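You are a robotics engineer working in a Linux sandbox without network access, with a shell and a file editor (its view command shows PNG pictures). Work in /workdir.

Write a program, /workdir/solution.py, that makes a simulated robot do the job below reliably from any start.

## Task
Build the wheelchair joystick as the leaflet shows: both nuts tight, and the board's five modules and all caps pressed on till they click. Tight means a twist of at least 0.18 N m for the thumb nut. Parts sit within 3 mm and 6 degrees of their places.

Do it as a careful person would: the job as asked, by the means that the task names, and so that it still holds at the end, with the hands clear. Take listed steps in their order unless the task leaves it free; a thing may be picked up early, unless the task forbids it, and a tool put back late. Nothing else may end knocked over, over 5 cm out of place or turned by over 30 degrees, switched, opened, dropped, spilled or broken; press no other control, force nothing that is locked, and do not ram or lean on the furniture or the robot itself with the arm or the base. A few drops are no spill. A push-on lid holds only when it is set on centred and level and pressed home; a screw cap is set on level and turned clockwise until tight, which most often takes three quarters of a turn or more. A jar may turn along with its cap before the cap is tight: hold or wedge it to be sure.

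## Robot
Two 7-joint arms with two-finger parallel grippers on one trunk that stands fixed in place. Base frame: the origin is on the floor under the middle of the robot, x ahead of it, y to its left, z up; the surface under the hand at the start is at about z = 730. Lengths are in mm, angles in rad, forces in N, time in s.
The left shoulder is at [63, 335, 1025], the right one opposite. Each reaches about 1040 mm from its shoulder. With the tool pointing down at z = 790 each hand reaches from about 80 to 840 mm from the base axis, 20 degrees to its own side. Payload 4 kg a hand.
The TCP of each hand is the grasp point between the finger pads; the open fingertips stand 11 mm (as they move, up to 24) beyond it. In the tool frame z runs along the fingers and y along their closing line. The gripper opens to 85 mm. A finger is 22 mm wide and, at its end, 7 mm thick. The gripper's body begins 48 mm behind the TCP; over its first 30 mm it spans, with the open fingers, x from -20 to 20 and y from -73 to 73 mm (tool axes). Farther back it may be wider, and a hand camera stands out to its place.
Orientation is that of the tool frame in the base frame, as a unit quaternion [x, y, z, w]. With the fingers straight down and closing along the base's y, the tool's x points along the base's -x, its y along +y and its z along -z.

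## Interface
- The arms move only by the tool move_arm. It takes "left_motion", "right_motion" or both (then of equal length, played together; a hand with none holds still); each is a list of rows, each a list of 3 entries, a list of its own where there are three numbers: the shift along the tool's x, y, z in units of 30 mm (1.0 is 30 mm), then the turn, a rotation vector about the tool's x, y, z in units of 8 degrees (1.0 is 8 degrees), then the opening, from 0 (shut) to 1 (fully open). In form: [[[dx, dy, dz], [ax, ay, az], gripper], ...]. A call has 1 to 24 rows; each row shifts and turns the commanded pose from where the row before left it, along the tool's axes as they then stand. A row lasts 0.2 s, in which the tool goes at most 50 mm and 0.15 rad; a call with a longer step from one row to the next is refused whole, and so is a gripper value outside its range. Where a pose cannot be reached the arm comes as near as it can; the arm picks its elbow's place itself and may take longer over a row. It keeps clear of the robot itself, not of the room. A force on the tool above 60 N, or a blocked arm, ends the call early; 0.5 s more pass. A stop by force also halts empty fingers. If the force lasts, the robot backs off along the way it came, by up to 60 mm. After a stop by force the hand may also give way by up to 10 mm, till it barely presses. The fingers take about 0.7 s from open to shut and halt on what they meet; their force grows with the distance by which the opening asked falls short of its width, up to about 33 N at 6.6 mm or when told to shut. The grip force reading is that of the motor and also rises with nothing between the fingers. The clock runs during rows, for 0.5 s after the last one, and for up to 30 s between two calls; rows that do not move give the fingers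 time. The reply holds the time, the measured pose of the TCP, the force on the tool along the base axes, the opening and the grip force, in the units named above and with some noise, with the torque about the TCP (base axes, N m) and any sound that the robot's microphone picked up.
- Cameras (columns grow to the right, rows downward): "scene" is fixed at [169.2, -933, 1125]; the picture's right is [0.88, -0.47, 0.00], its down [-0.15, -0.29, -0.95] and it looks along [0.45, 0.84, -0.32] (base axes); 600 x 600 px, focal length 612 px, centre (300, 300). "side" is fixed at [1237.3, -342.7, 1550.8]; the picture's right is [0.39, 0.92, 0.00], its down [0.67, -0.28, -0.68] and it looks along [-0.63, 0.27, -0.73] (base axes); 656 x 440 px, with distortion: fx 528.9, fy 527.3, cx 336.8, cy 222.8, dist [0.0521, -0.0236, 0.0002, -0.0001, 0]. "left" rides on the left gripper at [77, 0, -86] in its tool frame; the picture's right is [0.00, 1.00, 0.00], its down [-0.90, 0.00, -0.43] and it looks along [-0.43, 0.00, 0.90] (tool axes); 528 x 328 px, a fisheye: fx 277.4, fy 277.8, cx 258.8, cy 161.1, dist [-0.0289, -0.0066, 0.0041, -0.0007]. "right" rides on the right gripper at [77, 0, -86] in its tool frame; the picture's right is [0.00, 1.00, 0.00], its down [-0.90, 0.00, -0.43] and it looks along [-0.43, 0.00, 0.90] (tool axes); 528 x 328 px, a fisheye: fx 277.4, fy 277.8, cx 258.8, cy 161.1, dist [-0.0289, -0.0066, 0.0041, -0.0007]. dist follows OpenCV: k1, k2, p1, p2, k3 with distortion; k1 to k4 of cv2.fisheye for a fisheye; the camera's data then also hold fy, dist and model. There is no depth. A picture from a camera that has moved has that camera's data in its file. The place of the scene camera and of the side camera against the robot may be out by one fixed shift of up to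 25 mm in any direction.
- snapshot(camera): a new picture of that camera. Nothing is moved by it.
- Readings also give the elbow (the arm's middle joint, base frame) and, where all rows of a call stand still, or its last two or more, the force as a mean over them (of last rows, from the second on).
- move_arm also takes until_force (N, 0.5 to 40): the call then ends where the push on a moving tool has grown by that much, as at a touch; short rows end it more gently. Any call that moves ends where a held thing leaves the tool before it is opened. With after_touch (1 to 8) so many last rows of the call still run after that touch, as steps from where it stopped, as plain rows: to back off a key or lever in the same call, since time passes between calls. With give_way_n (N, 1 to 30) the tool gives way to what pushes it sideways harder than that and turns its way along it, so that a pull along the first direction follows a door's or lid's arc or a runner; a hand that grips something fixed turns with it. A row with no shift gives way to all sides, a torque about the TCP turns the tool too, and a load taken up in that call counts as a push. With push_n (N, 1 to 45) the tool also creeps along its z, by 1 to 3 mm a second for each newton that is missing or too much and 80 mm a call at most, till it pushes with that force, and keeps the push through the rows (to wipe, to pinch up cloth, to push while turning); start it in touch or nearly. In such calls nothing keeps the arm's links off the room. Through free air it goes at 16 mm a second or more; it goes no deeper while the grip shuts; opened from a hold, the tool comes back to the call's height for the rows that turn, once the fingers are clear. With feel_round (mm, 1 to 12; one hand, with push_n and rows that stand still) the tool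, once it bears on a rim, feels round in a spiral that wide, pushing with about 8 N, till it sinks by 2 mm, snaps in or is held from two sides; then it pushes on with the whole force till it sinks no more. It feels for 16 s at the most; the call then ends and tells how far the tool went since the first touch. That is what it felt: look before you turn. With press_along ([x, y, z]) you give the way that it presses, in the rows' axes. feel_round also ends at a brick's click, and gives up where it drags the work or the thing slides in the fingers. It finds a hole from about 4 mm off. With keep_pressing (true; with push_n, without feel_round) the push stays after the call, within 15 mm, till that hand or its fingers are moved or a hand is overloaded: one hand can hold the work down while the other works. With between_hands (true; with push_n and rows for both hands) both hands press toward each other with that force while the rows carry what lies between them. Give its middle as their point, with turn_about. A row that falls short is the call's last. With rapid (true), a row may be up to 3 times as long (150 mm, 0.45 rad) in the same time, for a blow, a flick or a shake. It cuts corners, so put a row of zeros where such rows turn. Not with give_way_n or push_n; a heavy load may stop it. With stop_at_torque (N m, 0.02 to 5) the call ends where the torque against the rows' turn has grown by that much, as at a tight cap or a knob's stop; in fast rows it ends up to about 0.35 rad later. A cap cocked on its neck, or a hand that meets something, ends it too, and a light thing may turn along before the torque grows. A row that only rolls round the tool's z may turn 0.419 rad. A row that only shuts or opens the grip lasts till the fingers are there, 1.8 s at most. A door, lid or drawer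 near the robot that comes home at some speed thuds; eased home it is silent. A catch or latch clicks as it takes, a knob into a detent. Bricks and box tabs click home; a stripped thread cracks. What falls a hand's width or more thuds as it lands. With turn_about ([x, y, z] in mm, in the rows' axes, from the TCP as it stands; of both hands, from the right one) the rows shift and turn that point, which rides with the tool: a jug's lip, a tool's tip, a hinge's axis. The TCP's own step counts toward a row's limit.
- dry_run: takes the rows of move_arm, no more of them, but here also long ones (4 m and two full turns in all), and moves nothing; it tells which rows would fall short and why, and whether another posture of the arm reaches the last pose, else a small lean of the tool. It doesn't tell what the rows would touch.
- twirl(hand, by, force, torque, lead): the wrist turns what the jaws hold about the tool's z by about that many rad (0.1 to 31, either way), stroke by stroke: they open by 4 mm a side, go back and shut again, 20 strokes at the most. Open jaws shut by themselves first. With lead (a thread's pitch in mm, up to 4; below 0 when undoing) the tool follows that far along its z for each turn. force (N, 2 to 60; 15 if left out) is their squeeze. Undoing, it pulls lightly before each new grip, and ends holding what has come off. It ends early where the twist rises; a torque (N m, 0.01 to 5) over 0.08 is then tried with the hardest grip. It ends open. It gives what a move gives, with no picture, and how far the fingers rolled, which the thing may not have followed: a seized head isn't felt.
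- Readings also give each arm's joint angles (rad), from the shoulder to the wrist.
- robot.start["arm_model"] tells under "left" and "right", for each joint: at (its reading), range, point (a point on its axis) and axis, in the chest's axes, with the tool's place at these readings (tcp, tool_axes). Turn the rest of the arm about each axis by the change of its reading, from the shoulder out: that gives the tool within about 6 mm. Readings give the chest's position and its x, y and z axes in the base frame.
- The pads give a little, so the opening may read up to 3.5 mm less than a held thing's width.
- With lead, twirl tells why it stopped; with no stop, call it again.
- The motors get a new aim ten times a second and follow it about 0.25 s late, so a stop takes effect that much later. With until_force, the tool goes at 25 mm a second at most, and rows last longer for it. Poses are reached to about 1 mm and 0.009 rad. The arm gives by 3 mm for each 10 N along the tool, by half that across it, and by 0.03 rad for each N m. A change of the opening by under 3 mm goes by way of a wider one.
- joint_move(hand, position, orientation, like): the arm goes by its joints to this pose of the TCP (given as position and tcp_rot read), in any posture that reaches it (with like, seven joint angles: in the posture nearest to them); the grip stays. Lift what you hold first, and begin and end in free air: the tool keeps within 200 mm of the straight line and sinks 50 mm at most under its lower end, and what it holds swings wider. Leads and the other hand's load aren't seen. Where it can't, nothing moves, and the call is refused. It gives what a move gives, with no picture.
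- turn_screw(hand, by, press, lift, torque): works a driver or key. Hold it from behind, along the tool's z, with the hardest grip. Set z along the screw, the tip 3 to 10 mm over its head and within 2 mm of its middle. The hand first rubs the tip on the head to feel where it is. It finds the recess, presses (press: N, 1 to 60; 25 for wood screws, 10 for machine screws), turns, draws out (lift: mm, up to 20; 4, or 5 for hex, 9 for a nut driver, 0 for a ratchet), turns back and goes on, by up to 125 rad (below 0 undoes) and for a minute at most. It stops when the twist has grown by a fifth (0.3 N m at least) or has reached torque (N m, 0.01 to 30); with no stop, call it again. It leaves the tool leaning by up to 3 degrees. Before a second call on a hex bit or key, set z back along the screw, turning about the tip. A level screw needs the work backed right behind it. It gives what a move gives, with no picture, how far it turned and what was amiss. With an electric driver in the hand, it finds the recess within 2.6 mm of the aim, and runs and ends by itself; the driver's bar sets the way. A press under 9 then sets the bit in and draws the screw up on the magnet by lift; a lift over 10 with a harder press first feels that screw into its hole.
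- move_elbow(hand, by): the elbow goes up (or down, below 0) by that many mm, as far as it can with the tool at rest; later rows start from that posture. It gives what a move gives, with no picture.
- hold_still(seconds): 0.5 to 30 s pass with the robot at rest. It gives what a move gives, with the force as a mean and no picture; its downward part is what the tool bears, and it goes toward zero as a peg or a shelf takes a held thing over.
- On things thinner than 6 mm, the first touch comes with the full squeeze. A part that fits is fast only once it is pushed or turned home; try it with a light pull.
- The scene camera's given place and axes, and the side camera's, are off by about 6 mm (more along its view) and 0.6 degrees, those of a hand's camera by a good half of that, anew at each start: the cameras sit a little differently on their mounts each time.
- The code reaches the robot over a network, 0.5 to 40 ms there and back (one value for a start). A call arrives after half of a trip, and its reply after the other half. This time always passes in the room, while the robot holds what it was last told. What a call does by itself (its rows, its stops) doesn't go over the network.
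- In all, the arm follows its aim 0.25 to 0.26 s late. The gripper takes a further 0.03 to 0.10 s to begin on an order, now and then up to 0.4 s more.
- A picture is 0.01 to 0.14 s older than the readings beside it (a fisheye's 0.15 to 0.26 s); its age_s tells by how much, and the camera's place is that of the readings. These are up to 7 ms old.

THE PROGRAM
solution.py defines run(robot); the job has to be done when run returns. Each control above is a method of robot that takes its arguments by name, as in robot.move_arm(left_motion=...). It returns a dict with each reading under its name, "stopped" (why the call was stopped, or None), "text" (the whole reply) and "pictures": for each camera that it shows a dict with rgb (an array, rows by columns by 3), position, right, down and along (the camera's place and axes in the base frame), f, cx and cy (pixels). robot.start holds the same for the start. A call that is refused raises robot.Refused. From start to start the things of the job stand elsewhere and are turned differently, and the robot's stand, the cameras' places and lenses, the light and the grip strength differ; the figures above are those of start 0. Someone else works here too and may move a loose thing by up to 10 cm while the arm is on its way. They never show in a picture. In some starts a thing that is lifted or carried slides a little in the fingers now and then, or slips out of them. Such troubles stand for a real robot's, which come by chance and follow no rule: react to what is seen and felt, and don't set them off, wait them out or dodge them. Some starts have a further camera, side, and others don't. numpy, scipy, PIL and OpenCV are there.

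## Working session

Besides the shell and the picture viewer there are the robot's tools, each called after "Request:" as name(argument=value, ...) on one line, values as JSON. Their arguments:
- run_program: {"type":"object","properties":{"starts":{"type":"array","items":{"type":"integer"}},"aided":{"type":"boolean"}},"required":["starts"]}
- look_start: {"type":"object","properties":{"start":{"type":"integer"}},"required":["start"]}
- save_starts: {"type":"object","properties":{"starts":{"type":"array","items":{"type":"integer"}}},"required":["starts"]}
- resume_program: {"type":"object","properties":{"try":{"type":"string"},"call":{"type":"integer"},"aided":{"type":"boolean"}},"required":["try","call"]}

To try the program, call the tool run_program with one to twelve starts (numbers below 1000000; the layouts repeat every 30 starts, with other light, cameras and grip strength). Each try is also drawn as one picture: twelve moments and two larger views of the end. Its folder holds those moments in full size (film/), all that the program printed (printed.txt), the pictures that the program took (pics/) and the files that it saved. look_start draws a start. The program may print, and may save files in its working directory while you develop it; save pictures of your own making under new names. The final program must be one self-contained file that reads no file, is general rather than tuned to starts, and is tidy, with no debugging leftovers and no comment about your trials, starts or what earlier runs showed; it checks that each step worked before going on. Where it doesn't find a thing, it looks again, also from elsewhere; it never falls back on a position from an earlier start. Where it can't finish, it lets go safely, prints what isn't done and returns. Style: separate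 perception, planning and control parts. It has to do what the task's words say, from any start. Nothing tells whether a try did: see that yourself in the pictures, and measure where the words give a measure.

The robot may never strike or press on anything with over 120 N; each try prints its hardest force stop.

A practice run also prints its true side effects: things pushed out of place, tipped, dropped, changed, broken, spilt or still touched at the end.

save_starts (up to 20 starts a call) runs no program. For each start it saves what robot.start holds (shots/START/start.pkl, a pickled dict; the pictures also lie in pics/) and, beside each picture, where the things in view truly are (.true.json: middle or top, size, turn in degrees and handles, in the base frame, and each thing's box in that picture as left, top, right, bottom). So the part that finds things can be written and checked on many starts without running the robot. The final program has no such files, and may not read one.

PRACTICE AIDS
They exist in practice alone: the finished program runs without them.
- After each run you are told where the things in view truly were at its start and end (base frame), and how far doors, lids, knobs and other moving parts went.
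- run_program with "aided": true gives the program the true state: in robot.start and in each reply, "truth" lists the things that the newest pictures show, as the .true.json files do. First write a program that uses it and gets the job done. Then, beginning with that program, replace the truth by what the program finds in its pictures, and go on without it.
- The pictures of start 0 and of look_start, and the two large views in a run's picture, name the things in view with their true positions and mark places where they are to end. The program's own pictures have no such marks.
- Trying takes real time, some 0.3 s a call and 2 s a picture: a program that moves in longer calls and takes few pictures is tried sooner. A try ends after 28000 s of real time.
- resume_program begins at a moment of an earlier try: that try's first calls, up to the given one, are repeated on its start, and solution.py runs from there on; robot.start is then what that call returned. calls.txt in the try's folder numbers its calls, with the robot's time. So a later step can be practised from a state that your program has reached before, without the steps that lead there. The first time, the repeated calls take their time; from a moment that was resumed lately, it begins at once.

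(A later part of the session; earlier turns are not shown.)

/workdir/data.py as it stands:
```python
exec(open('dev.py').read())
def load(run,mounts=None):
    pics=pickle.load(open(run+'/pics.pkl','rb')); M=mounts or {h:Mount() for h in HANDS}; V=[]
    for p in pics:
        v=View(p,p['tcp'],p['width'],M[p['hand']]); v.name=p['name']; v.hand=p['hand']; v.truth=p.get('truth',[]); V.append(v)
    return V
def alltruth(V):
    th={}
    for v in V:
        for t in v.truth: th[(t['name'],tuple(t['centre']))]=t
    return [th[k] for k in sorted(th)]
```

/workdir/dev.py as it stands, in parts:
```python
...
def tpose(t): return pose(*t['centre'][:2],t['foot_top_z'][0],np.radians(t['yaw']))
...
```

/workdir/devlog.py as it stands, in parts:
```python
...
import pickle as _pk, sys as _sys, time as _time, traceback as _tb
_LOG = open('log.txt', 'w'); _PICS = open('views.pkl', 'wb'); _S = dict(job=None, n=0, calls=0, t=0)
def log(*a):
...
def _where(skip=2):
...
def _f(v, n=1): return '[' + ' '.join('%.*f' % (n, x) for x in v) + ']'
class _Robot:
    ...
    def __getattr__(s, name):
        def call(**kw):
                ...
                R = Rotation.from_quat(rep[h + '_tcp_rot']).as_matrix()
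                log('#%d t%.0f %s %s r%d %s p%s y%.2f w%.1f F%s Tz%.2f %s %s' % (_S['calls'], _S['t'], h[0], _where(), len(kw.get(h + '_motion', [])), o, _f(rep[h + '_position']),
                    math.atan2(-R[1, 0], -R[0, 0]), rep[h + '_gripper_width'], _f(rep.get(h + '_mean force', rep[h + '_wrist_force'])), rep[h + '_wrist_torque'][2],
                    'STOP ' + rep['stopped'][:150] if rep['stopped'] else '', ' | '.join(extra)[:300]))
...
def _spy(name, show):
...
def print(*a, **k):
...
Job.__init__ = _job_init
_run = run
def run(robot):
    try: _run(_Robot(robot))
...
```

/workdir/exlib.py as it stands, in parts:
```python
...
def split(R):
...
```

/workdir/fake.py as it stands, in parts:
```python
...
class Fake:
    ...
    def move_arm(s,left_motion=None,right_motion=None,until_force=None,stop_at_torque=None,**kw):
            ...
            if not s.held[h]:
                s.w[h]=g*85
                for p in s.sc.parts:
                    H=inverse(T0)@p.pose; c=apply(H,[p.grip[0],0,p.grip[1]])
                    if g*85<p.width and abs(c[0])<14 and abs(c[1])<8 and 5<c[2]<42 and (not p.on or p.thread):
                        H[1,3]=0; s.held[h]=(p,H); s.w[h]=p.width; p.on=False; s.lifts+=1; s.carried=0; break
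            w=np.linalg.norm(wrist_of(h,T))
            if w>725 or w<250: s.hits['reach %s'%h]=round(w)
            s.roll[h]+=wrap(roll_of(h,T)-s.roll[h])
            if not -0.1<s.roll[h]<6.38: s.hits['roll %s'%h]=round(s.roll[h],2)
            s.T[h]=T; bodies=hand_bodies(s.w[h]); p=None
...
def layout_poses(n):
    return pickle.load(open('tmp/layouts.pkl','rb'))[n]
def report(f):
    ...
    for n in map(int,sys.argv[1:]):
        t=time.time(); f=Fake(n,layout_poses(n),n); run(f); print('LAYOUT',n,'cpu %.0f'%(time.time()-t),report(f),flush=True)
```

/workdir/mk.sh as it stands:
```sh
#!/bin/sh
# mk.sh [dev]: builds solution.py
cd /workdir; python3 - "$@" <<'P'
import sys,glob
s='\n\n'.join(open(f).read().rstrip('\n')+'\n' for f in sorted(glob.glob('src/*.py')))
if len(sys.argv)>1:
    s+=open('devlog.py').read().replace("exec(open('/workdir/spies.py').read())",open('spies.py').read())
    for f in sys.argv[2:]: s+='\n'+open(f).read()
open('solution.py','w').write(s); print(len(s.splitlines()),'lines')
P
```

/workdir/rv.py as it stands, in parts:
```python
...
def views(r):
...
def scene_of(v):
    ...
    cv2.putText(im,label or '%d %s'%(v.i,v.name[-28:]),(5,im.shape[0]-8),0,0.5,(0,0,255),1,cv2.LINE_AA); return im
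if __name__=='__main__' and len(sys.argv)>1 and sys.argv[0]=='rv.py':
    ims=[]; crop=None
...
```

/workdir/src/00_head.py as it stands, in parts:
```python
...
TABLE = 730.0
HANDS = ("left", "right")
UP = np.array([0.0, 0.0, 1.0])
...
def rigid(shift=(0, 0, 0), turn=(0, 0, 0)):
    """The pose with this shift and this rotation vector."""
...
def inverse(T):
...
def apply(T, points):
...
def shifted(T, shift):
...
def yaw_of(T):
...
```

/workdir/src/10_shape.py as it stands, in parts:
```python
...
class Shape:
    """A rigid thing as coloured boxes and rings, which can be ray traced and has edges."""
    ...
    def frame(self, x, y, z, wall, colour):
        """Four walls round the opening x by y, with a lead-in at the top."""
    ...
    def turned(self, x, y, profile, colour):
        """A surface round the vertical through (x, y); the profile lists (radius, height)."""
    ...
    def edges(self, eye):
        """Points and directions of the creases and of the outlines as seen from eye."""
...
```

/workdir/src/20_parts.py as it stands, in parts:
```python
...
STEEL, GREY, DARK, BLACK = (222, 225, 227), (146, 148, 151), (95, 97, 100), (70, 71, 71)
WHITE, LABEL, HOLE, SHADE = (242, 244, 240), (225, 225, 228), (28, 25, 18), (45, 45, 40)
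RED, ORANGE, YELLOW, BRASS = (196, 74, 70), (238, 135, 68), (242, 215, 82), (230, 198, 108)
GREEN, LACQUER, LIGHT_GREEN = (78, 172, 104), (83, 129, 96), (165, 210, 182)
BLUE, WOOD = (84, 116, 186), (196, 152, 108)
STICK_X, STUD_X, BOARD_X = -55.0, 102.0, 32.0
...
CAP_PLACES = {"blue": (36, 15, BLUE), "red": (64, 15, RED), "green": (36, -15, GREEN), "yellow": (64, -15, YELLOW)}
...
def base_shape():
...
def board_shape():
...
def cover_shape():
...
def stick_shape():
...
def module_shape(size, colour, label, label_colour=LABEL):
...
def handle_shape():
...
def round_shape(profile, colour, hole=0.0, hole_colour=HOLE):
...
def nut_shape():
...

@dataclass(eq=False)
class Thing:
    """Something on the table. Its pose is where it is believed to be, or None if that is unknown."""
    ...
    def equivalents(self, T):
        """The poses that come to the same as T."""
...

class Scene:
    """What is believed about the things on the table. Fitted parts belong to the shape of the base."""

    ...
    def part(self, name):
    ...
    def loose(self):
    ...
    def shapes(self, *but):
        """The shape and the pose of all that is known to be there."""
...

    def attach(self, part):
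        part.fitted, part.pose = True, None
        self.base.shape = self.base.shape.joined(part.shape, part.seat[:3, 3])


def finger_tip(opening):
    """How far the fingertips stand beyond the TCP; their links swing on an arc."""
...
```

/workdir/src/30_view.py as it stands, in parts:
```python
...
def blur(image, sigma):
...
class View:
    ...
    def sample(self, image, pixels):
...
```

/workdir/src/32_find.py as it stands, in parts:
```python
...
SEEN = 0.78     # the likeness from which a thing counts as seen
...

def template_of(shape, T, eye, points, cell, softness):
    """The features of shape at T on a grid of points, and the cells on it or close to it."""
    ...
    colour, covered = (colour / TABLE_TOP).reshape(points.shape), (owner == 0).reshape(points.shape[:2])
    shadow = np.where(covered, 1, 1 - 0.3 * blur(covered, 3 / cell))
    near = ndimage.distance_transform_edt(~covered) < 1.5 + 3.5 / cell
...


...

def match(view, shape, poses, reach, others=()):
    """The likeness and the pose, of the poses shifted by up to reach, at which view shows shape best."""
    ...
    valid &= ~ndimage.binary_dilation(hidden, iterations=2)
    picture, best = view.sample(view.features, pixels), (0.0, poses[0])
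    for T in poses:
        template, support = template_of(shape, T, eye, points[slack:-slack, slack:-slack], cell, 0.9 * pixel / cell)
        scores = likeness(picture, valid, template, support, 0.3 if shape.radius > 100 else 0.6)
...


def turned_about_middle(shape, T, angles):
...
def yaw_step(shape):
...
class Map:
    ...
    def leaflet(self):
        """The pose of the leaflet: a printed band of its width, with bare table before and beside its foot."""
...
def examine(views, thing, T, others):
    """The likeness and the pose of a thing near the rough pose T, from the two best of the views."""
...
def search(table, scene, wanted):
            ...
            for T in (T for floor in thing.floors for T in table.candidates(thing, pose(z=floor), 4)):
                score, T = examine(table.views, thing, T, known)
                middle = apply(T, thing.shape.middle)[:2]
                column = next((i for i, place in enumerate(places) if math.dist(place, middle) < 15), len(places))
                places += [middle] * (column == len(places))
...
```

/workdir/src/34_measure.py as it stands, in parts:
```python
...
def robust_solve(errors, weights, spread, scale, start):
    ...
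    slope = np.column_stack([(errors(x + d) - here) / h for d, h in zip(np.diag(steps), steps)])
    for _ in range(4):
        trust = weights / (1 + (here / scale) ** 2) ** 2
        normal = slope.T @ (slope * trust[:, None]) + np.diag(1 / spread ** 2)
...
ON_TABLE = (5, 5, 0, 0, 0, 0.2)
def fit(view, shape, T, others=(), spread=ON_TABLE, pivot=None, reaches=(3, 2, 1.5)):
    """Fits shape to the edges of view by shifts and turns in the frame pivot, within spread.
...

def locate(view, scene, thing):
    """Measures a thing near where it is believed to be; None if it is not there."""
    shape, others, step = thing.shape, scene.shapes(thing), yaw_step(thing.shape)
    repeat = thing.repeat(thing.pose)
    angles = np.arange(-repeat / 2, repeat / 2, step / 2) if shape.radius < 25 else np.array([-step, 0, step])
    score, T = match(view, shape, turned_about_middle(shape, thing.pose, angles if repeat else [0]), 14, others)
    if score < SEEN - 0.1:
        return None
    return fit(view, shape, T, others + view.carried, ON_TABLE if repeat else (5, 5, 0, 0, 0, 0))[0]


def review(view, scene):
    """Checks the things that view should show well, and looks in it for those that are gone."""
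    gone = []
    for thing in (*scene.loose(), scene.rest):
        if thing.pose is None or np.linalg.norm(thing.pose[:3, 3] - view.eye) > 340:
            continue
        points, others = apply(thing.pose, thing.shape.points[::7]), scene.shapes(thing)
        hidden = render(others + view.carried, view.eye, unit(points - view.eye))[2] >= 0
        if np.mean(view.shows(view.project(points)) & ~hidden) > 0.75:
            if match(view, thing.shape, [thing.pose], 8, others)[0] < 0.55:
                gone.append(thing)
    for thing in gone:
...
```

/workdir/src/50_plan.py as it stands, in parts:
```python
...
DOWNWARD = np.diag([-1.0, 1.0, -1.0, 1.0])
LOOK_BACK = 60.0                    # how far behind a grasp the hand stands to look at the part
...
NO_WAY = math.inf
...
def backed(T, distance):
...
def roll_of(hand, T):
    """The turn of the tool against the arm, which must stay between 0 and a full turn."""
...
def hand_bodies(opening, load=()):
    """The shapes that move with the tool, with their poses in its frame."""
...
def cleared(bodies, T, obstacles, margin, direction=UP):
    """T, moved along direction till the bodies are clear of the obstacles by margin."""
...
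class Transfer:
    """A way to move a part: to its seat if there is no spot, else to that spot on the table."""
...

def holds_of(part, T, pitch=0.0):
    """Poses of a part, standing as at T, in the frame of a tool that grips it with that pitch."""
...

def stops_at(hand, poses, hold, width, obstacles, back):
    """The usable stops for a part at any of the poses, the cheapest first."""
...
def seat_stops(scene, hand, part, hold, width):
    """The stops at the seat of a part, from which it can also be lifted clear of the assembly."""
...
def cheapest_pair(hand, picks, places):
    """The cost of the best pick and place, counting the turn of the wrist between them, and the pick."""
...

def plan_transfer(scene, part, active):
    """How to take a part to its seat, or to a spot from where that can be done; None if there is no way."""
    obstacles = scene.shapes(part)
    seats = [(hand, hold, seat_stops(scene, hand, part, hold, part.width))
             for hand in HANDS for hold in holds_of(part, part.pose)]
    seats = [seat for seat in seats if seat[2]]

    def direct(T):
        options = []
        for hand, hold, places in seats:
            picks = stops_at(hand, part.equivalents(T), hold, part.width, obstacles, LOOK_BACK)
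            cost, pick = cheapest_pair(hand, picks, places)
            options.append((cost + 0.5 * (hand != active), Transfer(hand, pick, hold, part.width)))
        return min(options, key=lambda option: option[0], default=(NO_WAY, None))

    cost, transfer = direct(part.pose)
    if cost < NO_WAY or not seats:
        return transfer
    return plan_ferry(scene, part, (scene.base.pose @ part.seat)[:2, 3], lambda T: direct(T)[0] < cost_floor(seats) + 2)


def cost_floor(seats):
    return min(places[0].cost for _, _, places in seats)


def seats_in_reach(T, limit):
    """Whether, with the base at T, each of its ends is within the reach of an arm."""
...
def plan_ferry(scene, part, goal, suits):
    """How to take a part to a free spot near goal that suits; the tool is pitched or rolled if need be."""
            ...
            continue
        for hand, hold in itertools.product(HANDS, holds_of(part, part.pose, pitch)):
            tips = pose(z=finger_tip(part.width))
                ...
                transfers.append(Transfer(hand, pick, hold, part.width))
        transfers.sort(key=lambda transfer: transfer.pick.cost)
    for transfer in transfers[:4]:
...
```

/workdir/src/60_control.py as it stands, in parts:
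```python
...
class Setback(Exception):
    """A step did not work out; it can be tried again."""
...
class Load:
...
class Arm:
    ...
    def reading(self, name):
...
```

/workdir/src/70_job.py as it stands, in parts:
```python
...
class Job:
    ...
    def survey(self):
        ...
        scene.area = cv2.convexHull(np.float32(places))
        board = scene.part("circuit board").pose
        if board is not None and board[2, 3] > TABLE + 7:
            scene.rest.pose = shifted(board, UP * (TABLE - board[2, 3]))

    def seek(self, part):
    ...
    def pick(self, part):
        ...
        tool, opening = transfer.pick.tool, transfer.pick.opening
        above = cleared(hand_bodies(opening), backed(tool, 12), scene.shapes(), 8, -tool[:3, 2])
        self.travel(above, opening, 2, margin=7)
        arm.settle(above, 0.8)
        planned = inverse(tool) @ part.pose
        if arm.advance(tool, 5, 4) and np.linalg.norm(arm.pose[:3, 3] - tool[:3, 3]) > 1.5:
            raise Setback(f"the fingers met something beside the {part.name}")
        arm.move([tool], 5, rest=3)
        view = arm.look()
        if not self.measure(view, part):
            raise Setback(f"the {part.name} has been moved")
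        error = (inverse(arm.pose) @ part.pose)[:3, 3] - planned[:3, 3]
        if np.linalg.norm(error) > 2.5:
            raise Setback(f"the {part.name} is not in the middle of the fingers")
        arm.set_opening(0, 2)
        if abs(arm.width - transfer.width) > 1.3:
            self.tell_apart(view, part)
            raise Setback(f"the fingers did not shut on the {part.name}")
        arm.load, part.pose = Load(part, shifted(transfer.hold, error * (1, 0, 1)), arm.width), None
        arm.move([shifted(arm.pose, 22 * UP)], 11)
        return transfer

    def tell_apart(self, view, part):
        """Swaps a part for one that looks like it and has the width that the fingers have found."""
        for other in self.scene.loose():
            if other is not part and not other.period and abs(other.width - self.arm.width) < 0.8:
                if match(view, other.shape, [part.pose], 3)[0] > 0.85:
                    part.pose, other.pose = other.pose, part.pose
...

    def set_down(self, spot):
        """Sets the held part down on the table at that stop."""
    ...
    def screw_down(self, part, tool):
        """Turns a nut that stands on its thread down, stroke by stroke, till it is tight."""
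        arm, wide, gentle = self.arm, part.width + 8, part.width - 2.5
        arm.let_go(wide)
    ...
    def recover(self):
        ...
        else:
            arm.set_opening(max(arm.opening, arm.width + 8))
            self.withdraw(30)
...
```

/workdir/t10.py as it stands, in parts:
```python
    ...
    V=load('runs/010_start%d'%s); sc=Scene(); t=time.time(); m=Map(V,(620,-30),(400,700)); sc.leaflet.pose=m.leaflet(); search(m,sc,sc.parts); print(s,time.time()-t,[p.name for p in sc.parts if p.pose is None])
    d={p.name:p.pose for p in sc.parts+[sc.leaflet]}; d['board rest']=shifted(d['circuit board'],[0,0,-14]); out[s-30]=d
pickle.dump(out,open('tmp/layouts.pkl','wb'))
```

View /workdir/tmp/a.png

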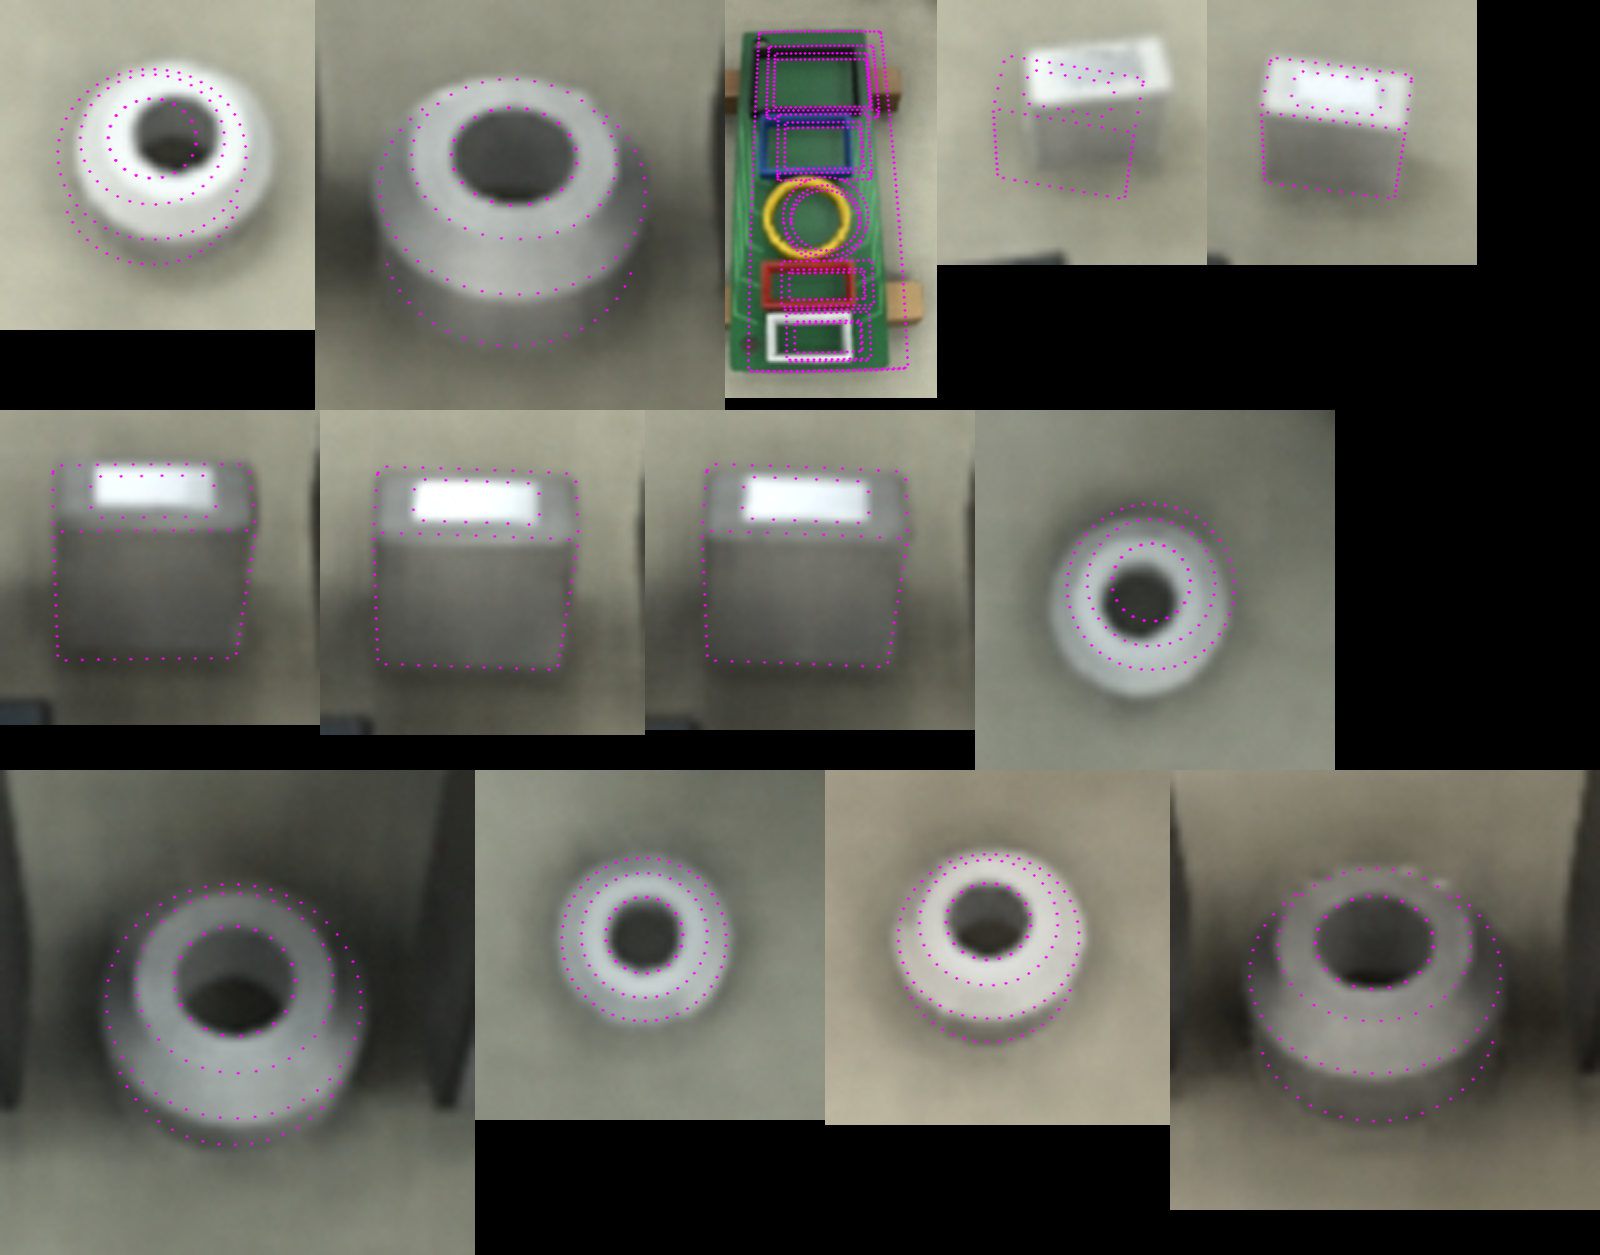

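```bash
cd /workdir; export OMP_NUM_THREADS=1 OPENBLAS_NUM_THREADS=1; cat > ed.py <<'E'
def sub(path,old,new,count=1):
    p='/workdir/src/'+path; s=open(p).read()
    assert s.count(old)>=1,(path,old[:60])
    assert count!=1 or s.count(old)==1,('many',path,old[:60])
    open(p,'w').write(s.replace(old,new))
def between(path,start,end,new):
    """replaces from start up to (not including) end"""
    p='/workdir/src/'+path; s=open(p).read(); i=s.index(start); j=len(s) if end is None else s.index(end,i+1)
    open(p,'w').write(s[:i]+new+s[j:])
E
python3 - <<'E'
from ed import *
between('20_parts.py','@dataclass(eq=False)\nclass Part','class Scene','''@dataclass(frozen=True)
class Grip:
    """A way to hold an upright part, in its own frame."""
    width: float                    # its size between the fingers
    height: float = 2.0             # of the fingertips
    x: float = 0.0
    yaw: float = 0.0                # of the tool, or that plus pi


@dataclass(eq=False)
class Part(Thing):
    """A part of the joystick, with the way in which it is gripped and fitted."""
    seat: np.ndarray = None         # its place in the frame of the base
    carrier: str = None             # the part that guides it, if that is not the base
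    grips: tuple = ()               # the best first
    clicks: bool = False
    thread: float = 0.0             # how far it is screwed down
    fitted: bool = False


def make_parts():
    """The parts in the order of the leaflet."""
    half, quarter, on_stick = math.pi, math.pi / 2, dict(carrier="stick unit")
    parts = [
        Part("base", base_shape(), seat=pose(), grips=[Grip(60, 2.5)]),
        Part("stick unit", stick_shape(), quarter, seat=pose(STICK_X, 0, 10.2), grips=[Grip(10, 30)]),
        Part("centring cone", round_shape([(12, 0), (12, 8.7), (9, 12.7)], WHITE, 5.5, (90, 89, 86)), 0,
             seat=pose(STICK_X, 0, 31.8), grips=[Grip(23.6)], **on_stick),
        Part("circuit board", board_shape(), floors=(14, 0), seat=pose(BOARD_X, 0, 18.2),
             grips=[Grip(46, -4), Grip(29.2, 3.2, -7)]),
        Part("buzzer", round_shape([(9.9, 0), (9.9, 15.8)], YELLOW, 1.7), 0, seat=pose(BOARD_X + 15, 0, 21.1),
             carrier="circuit board", grips=[Grip(20, 7.5)], clicks=True)]
    for name, shape, x, grips in (
            ("fuse", module_shape((7.7, 20.6, 19), RED, (4.8, 12.7)), 36, [Grip(20.8, 8), Grip(8, 8, 0, quarter)]),
            ("radio module", module_shape((7.7, 17.7, 20.7), WHITE, (4.8, 11)), 51.5,
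             [Grip(18, 8, 3), Grip(8, 8, 0, quarter)]),
            ("display", module_shape((21.8, 31.8, 28), BLACK, (11.7, 24.6), LIGHT_GREEN), -36,
             [Grip(32, 12), Grip(22, 12, 0, quarter)]),
            ("relay", module_shape((15.8, 23.7, 18.7), BLUE, (9.8, 14.4)), -10, [Grip(24, 8), Grip(16, 8, 0, quarter)])):
        parts.append(Part(name, shape, half, seat=pose(BOARD_X + x, 0, 21.1), carrier="circuit board", grips=grips,
                          clicks=True))
    parts.append(Part("cover", cover_shape(), seat=pose(0, 0, 10.4), grips=[Grip(60, 17, 5)]))
    for name, x in (("first thumb nut", STUD_X), ("second thumb nut", -STUD_X)):
        parts.append(Part(name, nut_shape(), 0, seat=pose(x, 0, 47.5), grips=[Grip(25.3)], thread=8))
    for name, (x, y, colour) in CAP_PLACES.items():
        parts.append(Part(name + " cap", round_shape([(8.9, 0), (8.9, 12), (7.5, 14)], colour), 0,
                          seat=pose(x, y, 48.5), carrier="cover", grips=[Grip(17.8)], clicks=True))
    return parts + [
        Part("gaiter", round_shape([(24, 0), (24, 3), (18, 3), (8.5, 31)], BLACK, 5.7, (10, 10, 10)), 0,
             seat=pose(STICK_X, 0, 47.6), grips=[Grip(36.2, 4.5)], **on_stick),
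        Part("gaiter ring", Shape().turned(0, 0, [(27, 0), (27, 11), (20, 11), (20, 0)], WHITE), 0,
             seat=pose(STICK_X, 0, 50.7), grips=[Grip(54)], **on_stick),
        Part("handle", handle_shape(), half, seat=pose(STICK_X, 0, 80.6), grips=[Grip(26, yaw=quarter)], **on_stick),
        Part("handle cap", round_shape([(9.8, 0), (9.8, 15.7), (8.3, 18)], BLACK), 0, seat=pose(STICK_X, 0, 93.3),
             grips=[Grip(20, 4)], clicks=True, **on_stick)]


''')
between('50_plan.py','def holds_of','def stops_at','''def holds_of(part, floor, pitch=0.0):
    """The ways to hold an upright part that stands at that height: its pose in the tool frame, width and cost."""
    sine = math.sin(pitch)
    usable = [grip for grip in part.grips if floor + grip.height > TABLE]
    for (rank, grip), flip in itertools.product(enumerate(usable), (0, math.pi) if part.period else (0,)):
        tips = pose(grip.x, 0, grip.height + 11 * abs(sine), grip.yaw + flip) @ pose(-11 * sine * math.cos(pitch))
        yield inverse(backed(tips @ rigid(turn=(0, pitch, 0)) @ DOWNWARD, finger_tip(grip.width))), grip.width, 2 * rank


''')
between('50_plan.py','def plan_transfer','def seats_in_reach','''def plan_transfer(scene, part, active):
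    """How to take a part to its seat, or to a spot from where that can be done; None if there is no way."""
    obstacles = scene.shapes(part)

    @lru_cache
    def seatings(floor):
        return [(hand, hold, width, cost, places) for hand in HANDS for hold, width, cost in holds_of(part, floor)
                if (places := seat_stops(scene, hand, part, hold, width))]

    def direct(T):
        options = []
        for hand, hold, width, extra, places in seatings(T[2, 3]):
            picks = stops_at(hand, part.equivalents(T), hold, width, obstacles, LOOK_BACK)
            cost, pick = cheapest_pair(hand, picks, places)
            options.append((cost + extra + 0.5 * (hand != active), Transfer(hand, pick, hold, width)))
        return min(options, key=lambda option: option[0], default=(NO_WAY, None))

    cost, transfer = direct(part.pose)
    if cost < NO_WAY or not seatings(TABLE):
        return transfer
    least = min(extra + places[0].cost for *_, extra, places in seatings(TABLE))
    return plan_ferry(scene, part, (scene.base.pose @ part.seat)[:2, 3], lambda T: direct(T)[0] < least + 2)


''')
between('50_plan.py','        for hand, hold in itertools.product(HANDS, holds_of(part, part.pose, pitch))','        transfers.sort','''        for hand, (hold, width, extra) in itertools.product(HANDS, holds_of(part, TABLE, pitch)):
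            tips = pose(z=finger_tip(width))
            rolled = pose(z=abs(roll) * width / 2) @ tips @ rigid(turn=(roll, 0, 0)) @ inverse(tips) @ hold
            for pick in stops_at(hand, part.equivalents(part.pose), rolled, width, obstacles, LOOK_BACK)[:1]:
                pick.cost += extra + 2 * abs(pitch) + 20 * abs(roll)
                transfers.append(Transfer(hand, pick, hold, width))
''')
# perception
sub('32_find.py','def template_of(shape, T, eye, points, cell, softness):','def template_of(shape, T, eye, points, cell, softness, light=1.0):')
sub('32_find.py','shadow = np.where(covered, 1, 1 - 0.3 * blur(covered, 3 / cell))','shadow = np.where(covered, light, 1 - 0.3 * blur(covered, 3 / cell))')
sub('32_find.py','def match(view, shape, poses, reach, others=()):','def match(view, shape, poses, reach, others=(), light=1.0):')
sub('32_find.py','''        template, support = template_of(shape, T, eye, points[slack:-slack, slack:-slack], cell, 0.9 * pixel / cell)''','''        template, support = template_of(shape, T, eye, inner, cell, 0.9 * pixel / cell, light)''')
sub('32_find.py','''    picture, best = view.sample(view.features, pixels), (0.0, poses[0])''','''    picture, inner, best = view.sample(view.features, pixels), points[slack:-slack, slack:-slack], (0.0, poses[0])''')
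sub('32_find.py','''                score, T = examine(table.views, thing, T, known)
''','''                score, T = examine(table.views, thing, T, known)
                score -= 0.06 * (abs(T[2, 3] - TABLE - thing.floors[0]) > 1)
''')
between('34_measure.py','def locate','def review','''def locate(view, scene, thing):
    """Measures a thing near where it is believed to be; None if it is not there."""
    shape, others, step = thing.shape, scene.shapes(thing), yaw_step(thing.shape)
    repeat, towards = thing.repeat(thing.pose), thing.pose[:3, 3] - view.eye
    angles = np.arange(-repeat / 2, repeat / 2, step / 2) if shape.radius < 25 else np.array([-step, 0, step])
    rises = [TABLE + floor - thing.pose[2, 3] for floor in thing.floors] if len(thing.floors) > 1 else [0]
    fits = []
    for rise in rises:
        poses = turned_about_middle(shape, shifted(thing.pose, towards * rise / towards[2]), angles if repeat else [0])
        score, T = match(view, shape, poses, 14, others)
        if score > SEEN - 0.1:
            fits.append(fit(view, shape, T, others + view.carried, ON_TABLE if repeat else (5, 5, 0, 0, 0, 0)))
    return max(fits, key=lambda found: found[1], default=[None])[0]


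def still_there(view, scene, part):
    """Whether a part is where it was measured, seen with the fingers round it and in their shadow."""
    score, T = match(view, part.shape, [part.pose], 8, scene.shapes(part), light=0.8)
    return score > 0.5 and np.linalg.norm(T - part.pose) < 2.5


''')
between('70_job.py','        above = cleared(hand_bodies(opening), backed(tool, 12)','    def set_down','''        above = cleared(hand_bodies(opening), backed(tool, 12), scene.shapes(), 8, -tool[:3, 2])
        self.travel(above, opening, 2, margin=7)
        if arm.advance(backed(tool, 3), 5, 4):
            raise Setback(f"the fingers met something beside the {part.name}")
        arm.move([tool], 5, rest=3)
        view = arm.look()
        if not still_there(view, scene, part):
            raise Setback(f"the {part.name} is not between the fingers")
        error = (inverse(arm.pose) @ part.pose - inverse(tool) @ part.pose)[:3, 3]
        arm.set_opening(0, 2)
        if abs(arm.width - transfer.width) > 1.3:
            self.tell_apart(view, part)
            raise Setback(f"the fingers did not shut on the {part.name}")
        arm.load, part.pose = Load(part, shifted(transfer.hold, error * (1, 0, 1)), arm.width), None
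        arm.move([shifted(arm.pose, 22 * UP)], 11)
        return transfer

    def tell_apart(self, view, part):
        """Swaps a part for one that looks like it and has the width that the fingers have found."""
        for other in self.scene.loose():
            if other is not part and not other.period and abs(other.grips[0].width - self.arm.width) < 0.8:
                if match(view, other.shape, [part.pose], 3, light=0.8)[0] > 0.85:
                    part.pose, other.pose = other.pose, part.pose
                    return

''')
sub('70_job.py','''        arm, wide, gentle = self.arm, part.width + 8, part.width - 2.5''','''        arm, wide, gentle = self.arm, self.arm.width + 8, self.arm.width - 2.5''')
sub('70_job.py','''        board = scene.part("circuit board").pose
        if board is not None and board[2, 3] > TABLE + 7:
            scene.rest.pose = shifted(board, UP * (TABLE - board[2, 3]))
''','''        scene.note_rest()
''')
sub('70_job.py','''            part.pose = T
        return T is not None''','''            part.pose = T
            self.scene.note_rest()
        return T is not None''')
sub('20_parts.py','''    def attach(self, part):''','''    def note_rest(self):
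        """The rest is under the circuit board if that lies at its height."""
        board = self.part("circuit board").pose
        if board is not None and abs(board[2, 3] - TABLE - self.rest.shape.high[2]) < 1:
            self.rest.pose = shifted(board, UP * (TABLE - board[2, 3]))

    def attach(self, part):''')
sub('70_job.py','''            arm.set_opening(max(arm.opening, arm.width + 8))''','''            arm.set_opening(max(arm.opening, arm.width + 8) if arm.opening < arm.width else arm.opening)''')
sub('60_control.py','''        for _ in range(4):
            error''','''        for _ in range(2):
            error''')
E
python3 - <<'E'
s=open('/workdir/fake.py').read()
s=s.replace("""                for p in s.sc.parts:
                    H=inverse(T0)@p.pose; c=apply(H,[p.grip[0],0,p.grip[1]])
                    if g*85<p.width and abs(c[0])<14 and abs(c[1])<8 and 5<c[2]<42 and (not p.on or p.thread):
                        H[1,3]=0; s.held[h]=(p,H); s.w[h]=p.width; p.on=False; s.lifts+=1; s.carried=0; break
""","""                for p in s.sc.parts:
                    H=inverse(T0)@p.pose
                    if np.linalg.norm(H[:3,3])>90: continue
                    P=apply(H,p.shape.edges(apply(inverse(H),[300,0,0]))[0]); P=P[(abs(P[:,0])<11)&(P[:,2]<25)&(P[:,2]>-12)]
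                    if len(P)>3 and abs(P[:,1]).max()<w0/2+1 and g*85<np.ptp(P[:,1]) and (not p.on or p.thread or np.ptp(P[:,1])>15):
                        wd=np.ptp(P[:,1]); wd=min([gr.width for gr in p.grips if abs(gr.width-wd)<1.5] or [wd])
                        H[1,3]-=(P[:,1].max()+P[:,1].min())/2; s.held[h]=(p,H); s.w[h]=wd; p.on=False; s.lifts+=1; s.carried=0; break
""").replace("                s.w[h]=g*85\n","                w0=s.w[h]; s.w[h]=g*85\n")
open('/workdir/fake.py','w').write(s)
s=open('/workdir/devlog.py').read()
s=s.replace("            else:\n                o = ' '","            else:\n                _pk.dump(dict(name=name, kw=kw, where=_where(), hand=h, aim=_S.get('aim'), rep={k: v for k, v in rep.items() if k not in ('pictures',)}), _MOVES); _MOVES.flush()\n                o = ' '")
s=s.replace("_PICS = open('views.pkl', 'wb');","_PICS = open('views.pkl', 'wb'); _MOVES = open('moves.pkl', 'wb');")
s=s.replace("_run = run\n","""_rows = Arm.rows
def _arm_rows(self, poses, step): _S['aim'] = poses[-1]; return _rows(self, poses, step)
Arm.rows = _arm_rows
_run = run
""")
s=s.replace("""_f(rep[h + '_position']),
""","""_f(rep[h + '_position']) + (' e' + _f(rep[h + '_position'] - _S['aim'][:3, 3]) if _S.get('aim') is not None and np.linalg.norm(rep[h + '_position'] - _S['aim'][:3, 3]) < 15 else ''),
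""")
open('/workdir/devlog.py','w').write(s)
E
cat >> spies.py <<'E'
_spy('still_there', lambda r, view, scene, part: '%s %s score %.2f off %s' % (part.name, r, *(lambda m: (m[0], _f((m[1] - part.pose)[:2, 3])))(match(view, part.shape, [part.pose], 8, scene.shapes(part), light=0.8))))
E
cat > t14.py <<'E'
exec(open('rv.py').read())
for r in sys.argv[1:]:
    V=views(r)
    for v in V:
        if v.name!='pick.look': continue
        sc=scene_of(v); p=min((p for p in sc.loose() if p.pose is not None),key=lambda p:math.dist(p.pose[:2,3],v.tool[:2,3]))
        if V[v.i-1].name=='pick.look':
            m=match(v,p.shape,[p.pose],8,sc.shapes(p),light=0.8); print(r,v.i,p.name,'%.2f'%m[0],(inverse(v.tool)@m[1]-inverse(v.tool)@p.pose)[:2,3].round(1),still_there(v,sc,p))
        elif p.name=='circuit board': print('   ',v.i,locate(v,sc,p)[:3,3])
E
python3 t14.py 012_1 012_2 012_3 012_4 | awk 'NR<5||NR>10&&NR<14||NR>20'
```

```text
012_1 13 stick unit 0.87 [0.1 0.4] True
012_1 17 centring cone 0.70 [0.  0.1] True
012_1 20 centring cone 0.69 [0.2 0. ] True
012_1 23 centring cone 0.70 [0.2 0.5] True
012_2 13 stick unit 0.86 [-0.1 -0.1] True
012_2 17 centring cone 0.58 [ 0.2 -0.2] True
012_2 20 centring cone 0.57 [ 0.2 -0.3] True
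012_3 13 stick unit 0.84 [-0.1  0.1] True
012_3 17 centring cone 0.64 [0.2 0.3] True
    20 [636.979 265.215 744.   ]
    22 [635.004 256.297 744.   ]
012_3 23 circuit board 0.91 [-1.3 -0.1] True
012_3 24 circuit board 0.89 [-0.4  0.4] True
012_3 25 circuit board 0.28 [-6.6  9.4] False
    27 [562.419 112.645 730.   ]
012_3 28 circuit board 0.93 [-1.2  0.3] True
012_3 29 circuit board 0.95 [0.3 0.5] True
012_3 30 circuit board 0.93 [-1.1 -0. ] True
    32 [570.758  19.595 730.   ]
012_3 33 circuit board 0.89 [-0.6  0.3] True
012_3 34 circuit board 0.89 [ 0.5 -1.6] True
012_3 35 circuit board 0.90 [-0.9  0.4] True
012_3 36 circuit board 0.90 [-0.1 -1.4] True
012_3 37 circuit board 0.90 [-1.1  0.4] True
012_3 38 circuit board 0.89 [ 0.5 -0.5] True
012_3 39 circuit board 0.90 [-0.7  0.1] True
012_4 13 stick unit 0.88 [0.1 0.2] True
012_4 17 centring cone 0.69 [0.1 0. ] True
    20 [609.008 273.792 744.   ]
012_4 21 circuit board 0.83 [-0.2 -0.1] True
012_4 25 buzzer 0.95 [ 0.2 -0.1] True
012_4 29 fuse 0.94 [-0.2 -0.1] True
012_4 33 radio module 0.68 [0.2 0.2] True
012_4 36 radio module 0.69 [0.  0.7] True
012_4 39 radio module 0.70 [0.6 0.5] True
012_4 42 radio module 0.68 [ 0.1 -0.8] True
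012_4 45 radio module 0.68 [0.6 2.2] True
012_4 48 radio module 0.67 [0.6 2.3] True
012_4 51 radio module 0.68 [0.7 0.9] True
012_4 54 radio module 0.68 [-0.2  0.1] True
012_4 57 radio module 0.67 [0.3 0.2] True
```

```bash
cd /workdir; export OMP_NUM_THREADS=1 OPENBLAS_NUM_THREADS=1; python3 - <<'E'
exec(open('rv.py').read())
V=views('012_3'); v=V[20]; sc=scene_of(v); p=sc.part('circuit board'); print(p.pose[:3,3],np.degrees(yaw_of(p.pose)),[t for t in v.truth if 'board' in t['name']])
for i in (5,8,11,12,19,21): print(i,V[i].raw['belief']['circuit board'] if V[i].raw['belief']['circuit board'] is None else V[i].raw['belief']['circuit board'][:3,3],[t['centre'] for t in V[i].truth if 'board' in t['name']])
T=locate(v,sc,p); print(T[:3,3],np.degrees(yaw_of(T)),fit(v,p.shape,T)[1],match(v,p.shape,[T],14))
E
```

```text
[645.692 272.812 730.   ] -103.21671904119061 [{'name': 'circuit board', 'centre': [635.0, 256.0, 748.0], 'size': [122.0, 46.0, 8.0], 'yaw': -103.0, 'tilt': 0, 'foot_top_z': [744.0, 752.0]}]
5 None [[635.0, 256.0, 748.0]]
8 [645.692 272.812 730.   ] [[635.0, 256.0, 748.0]]
11 [645.692 272.812 730.   ] [[635.0, 256.0, 748.0]]
12 [645.692 272.812 730.   ] [[635.0, 256.0, 748.0]]
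19 [645.692 272.812 730.   ] [[635.0, 256.0, 748.0]]
21 None [[635.0, 256.0, 748.0]]
[636.979 265.215 744.   ] -102.70398088607588 0.2774430787573111 (0.9190210700035095, array([[ -0.22 ,   0.976,   0.   , 634.627],
       [ -0.976,  -0.22 ,  -0.   , 255.284],
       [ -0.   ,  -0.   ,   1.   , 744.   ],
       [  0.   ,   0.   ,   0.   ,   1.   ]]))
```

```bash
cd /workdir; export OMP_NUM_THREADS=1 OPENBLAS_NUM_THREADS=1; python3 - <<'E'
from ed import *
sub('34_measure.py','''        score, T = match(view, shape, poses, 14, others)
        if score > SEEN - 0.1:''','''        score, T = match(view, shape, poses, 14, others)
        if np.linalg.norm(T[:2, 3] - poses[0][:2, 3]) > 10:
            score, T = match(view, shape, [T], 14, others)
        if score > SEEN - 0.1:''')
import pickle,glob
exec(open('rv.py').read())
L=pickle.load(open('tmp/layouts.pkl','rb'))
for n in (1,2,3,4):
    V=views('012_%d'%n); L[n]=dict(V[12].raw['belief'])
    for t in V[0].truth+V[1].truth+V[2].truth+V[3].truth+V[4].truth+V[5].truth:
        if t['name']=='circuit board': L[n]['circuit board']=tpose(t); L[n]['board rest']=shifted(tpose(t),(0,0,-14))
    print(n,[k for k,v in L[n].items() if v is None])
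pickle.dump(L,open('tmp/layouts.pkl','wb'))
E
cat > t13.py <<'E'
exec(open('fake.py').read().split("if __name__")[0])
import traceback
def prepared(n,upto,events=None):
    """a Job whose scene is the truth, with parts before upto fitted"""
    f=Fake(n,layout_poses(n),n,events); job=Job(f); sc=job.scene
    for h in HANDS: job.arms[h].mount.pose=f.M[h].pose.copy()
    for p,q in zip(sc.parts+[sc.rest,sc.leaflet],f.all): p.pose=q.pose.copy()
    sc.area=cv2.convexHull(np.float32([p.pose[:2,3] for p in sc.parts]))
    for p,q in zip(sc.parts[1:upto],f.all[1:upto]):
        q.pose=sc.base.pose@q.seat; q.on=q.snapped=True; q.angle=40; sc.attach(p)
    job.arm=job.arms['left']; job.park(); job.arm=job.arms['right']; f.hits={}
    return f,job
if __name__=='__main__' and sys.argv[0]=='t13.py':
    for n in map(int,sys.argv[1:]):
        f,job=prepared(n,1); job.survey=lambda:None; t=time.time()
        try: job.build()
        except Exception: traceback.print_exc()
        print('LAYOUT',n,'cpu %.0f'%(time.time()-t),report(f),flush=True)
E
(python3 t13.py 3 > tmp/f1.txt 2>&1 & python3 t13.py 4 > tmp/f2.txt 2>&1; wait; grep -v Fitted tmp/f1.txt tmp/f2.txt)
```

```text
1 []
2 []
3 []
4 []
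tmp/f1.txt:Traceback (most recent call last):
tmp/f1.txt:  File "/workdir/t13.py", line 16, in <module>
tmp/f1.txt:    try: job.build()
tmp/f1.txt:         ~~~~~~~~~^^
tmp/f1.txt:  File "/workdir/src/70_job.py", line 313, in build
tmp/f1.txt:    self.install(part)
tmp/f1.txt:    ~~~~~~~~~~~~^^^^^^
tmp/f1.txt:  File "/workdir/src/70_job.py", line 308, in install
tmp/f1.txt:    raise Failure(f"the {part.name} could not be fitted")
tmp/f1.txt:Failure: the circuit board could not be fitted
tmp/f1.txt:Setback: the fingers did not shut on the circuit board.
tmp/f1.txt:Setback: the fingers did not shut on the circuit board.
tmp/f1.txt:Setback: the fingers did not shut on the circuit board.
tmp/f1.txt:Setback: the fingers did not shut on the circuit board.
tmp/f1.txt:Setback: the fingers did not shut on the circuit board.
tmp/f1.txt:Setback: the fingers did not shut on the circuit board.
tmp/f1.txt:Setback: the fingers did not shut on the circuit board.
tmp/f1.txt:Setback: the fingers did not shut on the circuit board.
tmp/f1.txt:Setback: the fingers did not shut on the circuit board.
tmp/f1.txt:LAYOUT 3 cpu 136 t 141 snaps 26 lifts 2 bad ['circuit board', 'buzzer', 'fuse', 'radio module', 'display', 'relay', 'cover', 'first thumb nut', 'second thumb nut', 'blue cap', 'red cap', 'green cap', 'yellow cap', 'gaiter', 'gaiter ring', 'handle', 'handle cap'] hits {'hit circuit board ': 141}
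tmp/f2.txt:Traceback (most recent call last):
tmp/f2.txt:  File "/workdir/t13.py", line 16, in <module>
tmp/f2.txt:    try: job.build()
tmp/f2.txt:         ~~~~~~~~~^^
tmp/f2.txt:  File "/workdir/src/70_job.py", line 313, in build
tmp/f2.txt:    self.install(part)
tmp/f2.txt:    ~~~~~~~~~~~~^^^^^^
tmp/f2.txt:  File "/workdir/src/70_job.py", line 308, in install
tmp/f2.txt:    raise Failure(f"the {part.name} could not be fitted")
tmp/f2.txt:Failure: the gaiter could not be fitted
tmp/f2.txt:Setback: the fingers did not shut on the gaiter.
tmp/f2.txt:Setback: the fingers did not shut on the gaiter.
tmp/f2.txt:Setback: the fingers did not shut on the gaiter.
tmp/f2.txt:Setback: the fingers did not shut on the gaiter.
tmp/f2.txt:Setback: the fingers did not shut on the gaiter.
tmp/f2.txt:Setback: the fingers did not shut on the gaiter.
tmp/f2.txt:Setback: the fingers did not shut on the gaiter.
tmp/f2.txt:Setback: the fingers did not shut on the gaiter.
tmp/f2.txt:Setback: the fingers did not shut on the gaiter.
tmp/f2.txt:LAYOUT 4 cpu 121 t 634 snaps 80 lifts 61 bad ['gaiter', 'gaiter ring', 'handle', 'handle cap'] hits {'hit stick unit ': 363}
```

```bash
cd /workdir; export OMP_NUM_THREADS=1 OPENBLAS_NUM_THREADS=1; python3 - <<'E'
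s=open('/workdir/fake.py').read()
s=s.replace("P=P[(abs(P[:,0])<11)&(P[:,2]<25)&(P[:,2]>-12)]","P=P[(abs(P[:,0])<11)&(P[:,2]<finger_tip(max(0,w0-14))-0.2)&(P[:,2]>-12)]").replace("if abs(gr.width-wd)<1.5]","if abs(gr.width-wd)<(1.5 if p.name!='gaiter' else 20)]")
open('/workdir/fake.py','w').write(s)
E
python3 - <<'E'
exec(open('t13.py').read())
f,job=prepared(4,10)
_m=f.move_arm
def m(**k):
    r=_m(**k)
    if f.hits: print(f.hits,f.t,[x.name for x in traceback.extract_stack()][-7:],job.arm.pose[:3,3],job.arm.width); f.hits={}
    return r
f.move_arm=m
for p in job.scene.parts[10:12]: job.install(p); print(p.name,f.t)
f,job=prepared(4,16)
for p in job.scene.parts[16:]: job.install(p); print(p.name,f.t,f.hits)
f,job=prepared(3,3)
for p in job.scene.parts[3:4]: job.install(p); print(p.name,f.t,f.hits)
E
```

```text
first thumb nut 93.2000000000006
{'hit stick unit ': 117} 118.10000000000086 ['<module>', 'install', 'fit', 'screw_down', 'turn', 'play', 'm'] [ 530.9 -163.8  811.7] 33.3
second thumb nut 200.49999999999812
gaiter 36.99999999999998 {}
gaiter ring 62.900000000000254 {}
handle 106.9000000000007 {}
handle cap 153.39999999999986 {}
circuit board 57.80000000000022 {}
```

```bash
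cd /workdir; export OMP_NUM_THREADS=1 OPENBLAS_NUM_THREADS=1; python3 - <<'E'
from ed import *
between('70_job.py','''        turned = 0.0
''','''    def tighten''','''        self.travel(first, rest=2, margin=3.5)
        arm.settle(first, 0.7)
        turned = 0.0
        while turned < 60:
            stopped = arm.turn(stroke, gentle, stop_at_torque=0.1)
            turned += max(0.3, roll_of(arm.hand, first) - roll_of(arm.hand, arm.pose))
            arm.turn(roll_of(arm.hand, arm.pose) - roll_of(arm.hand, first) or 0.01, wide)
            if stopped and self.tighten(first, stroke, wide):
                return
        raise Failure(f"the {part.name} did not get tight")

''')
between('70_job.py','''    def tighten''','''    def fit(self''','''    def tighten(self, first, stroke, wide):
        """Turns a nut on with the hardest grip; tells whether it took well over the twist that is asked."""
        arm, best = self.arm, 0.0
        arm.move([first], 5, rest=2)
        for _ in range(int(min(stroke, 1.2) / 0.06)):
            arm.turn(0.06, 0, rest=2)
            if arm.reading("wrist_torque")[2] > TIGHT + 0.03:
                best = max(best, arm.twist())
            if best > TIGHT + 0.08:
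                break
        arm.set_opening(wide, 2)
        arm.move([first], 5, rest=2)
        return best > TIGHT + 0.03

''')
E
python3 - <<'E'
exec(open('t13.py').read())
f,job=prepared(4,10)
for p in job.scene.parts[10:12]: job.install(p); print(p.name,f.t,f.hits)
E
./mk.sh dev
```

```text
first thumb nut 98.50000000000067 {}
second thumb nut 210.49999999999778 {}
1790 lines
```

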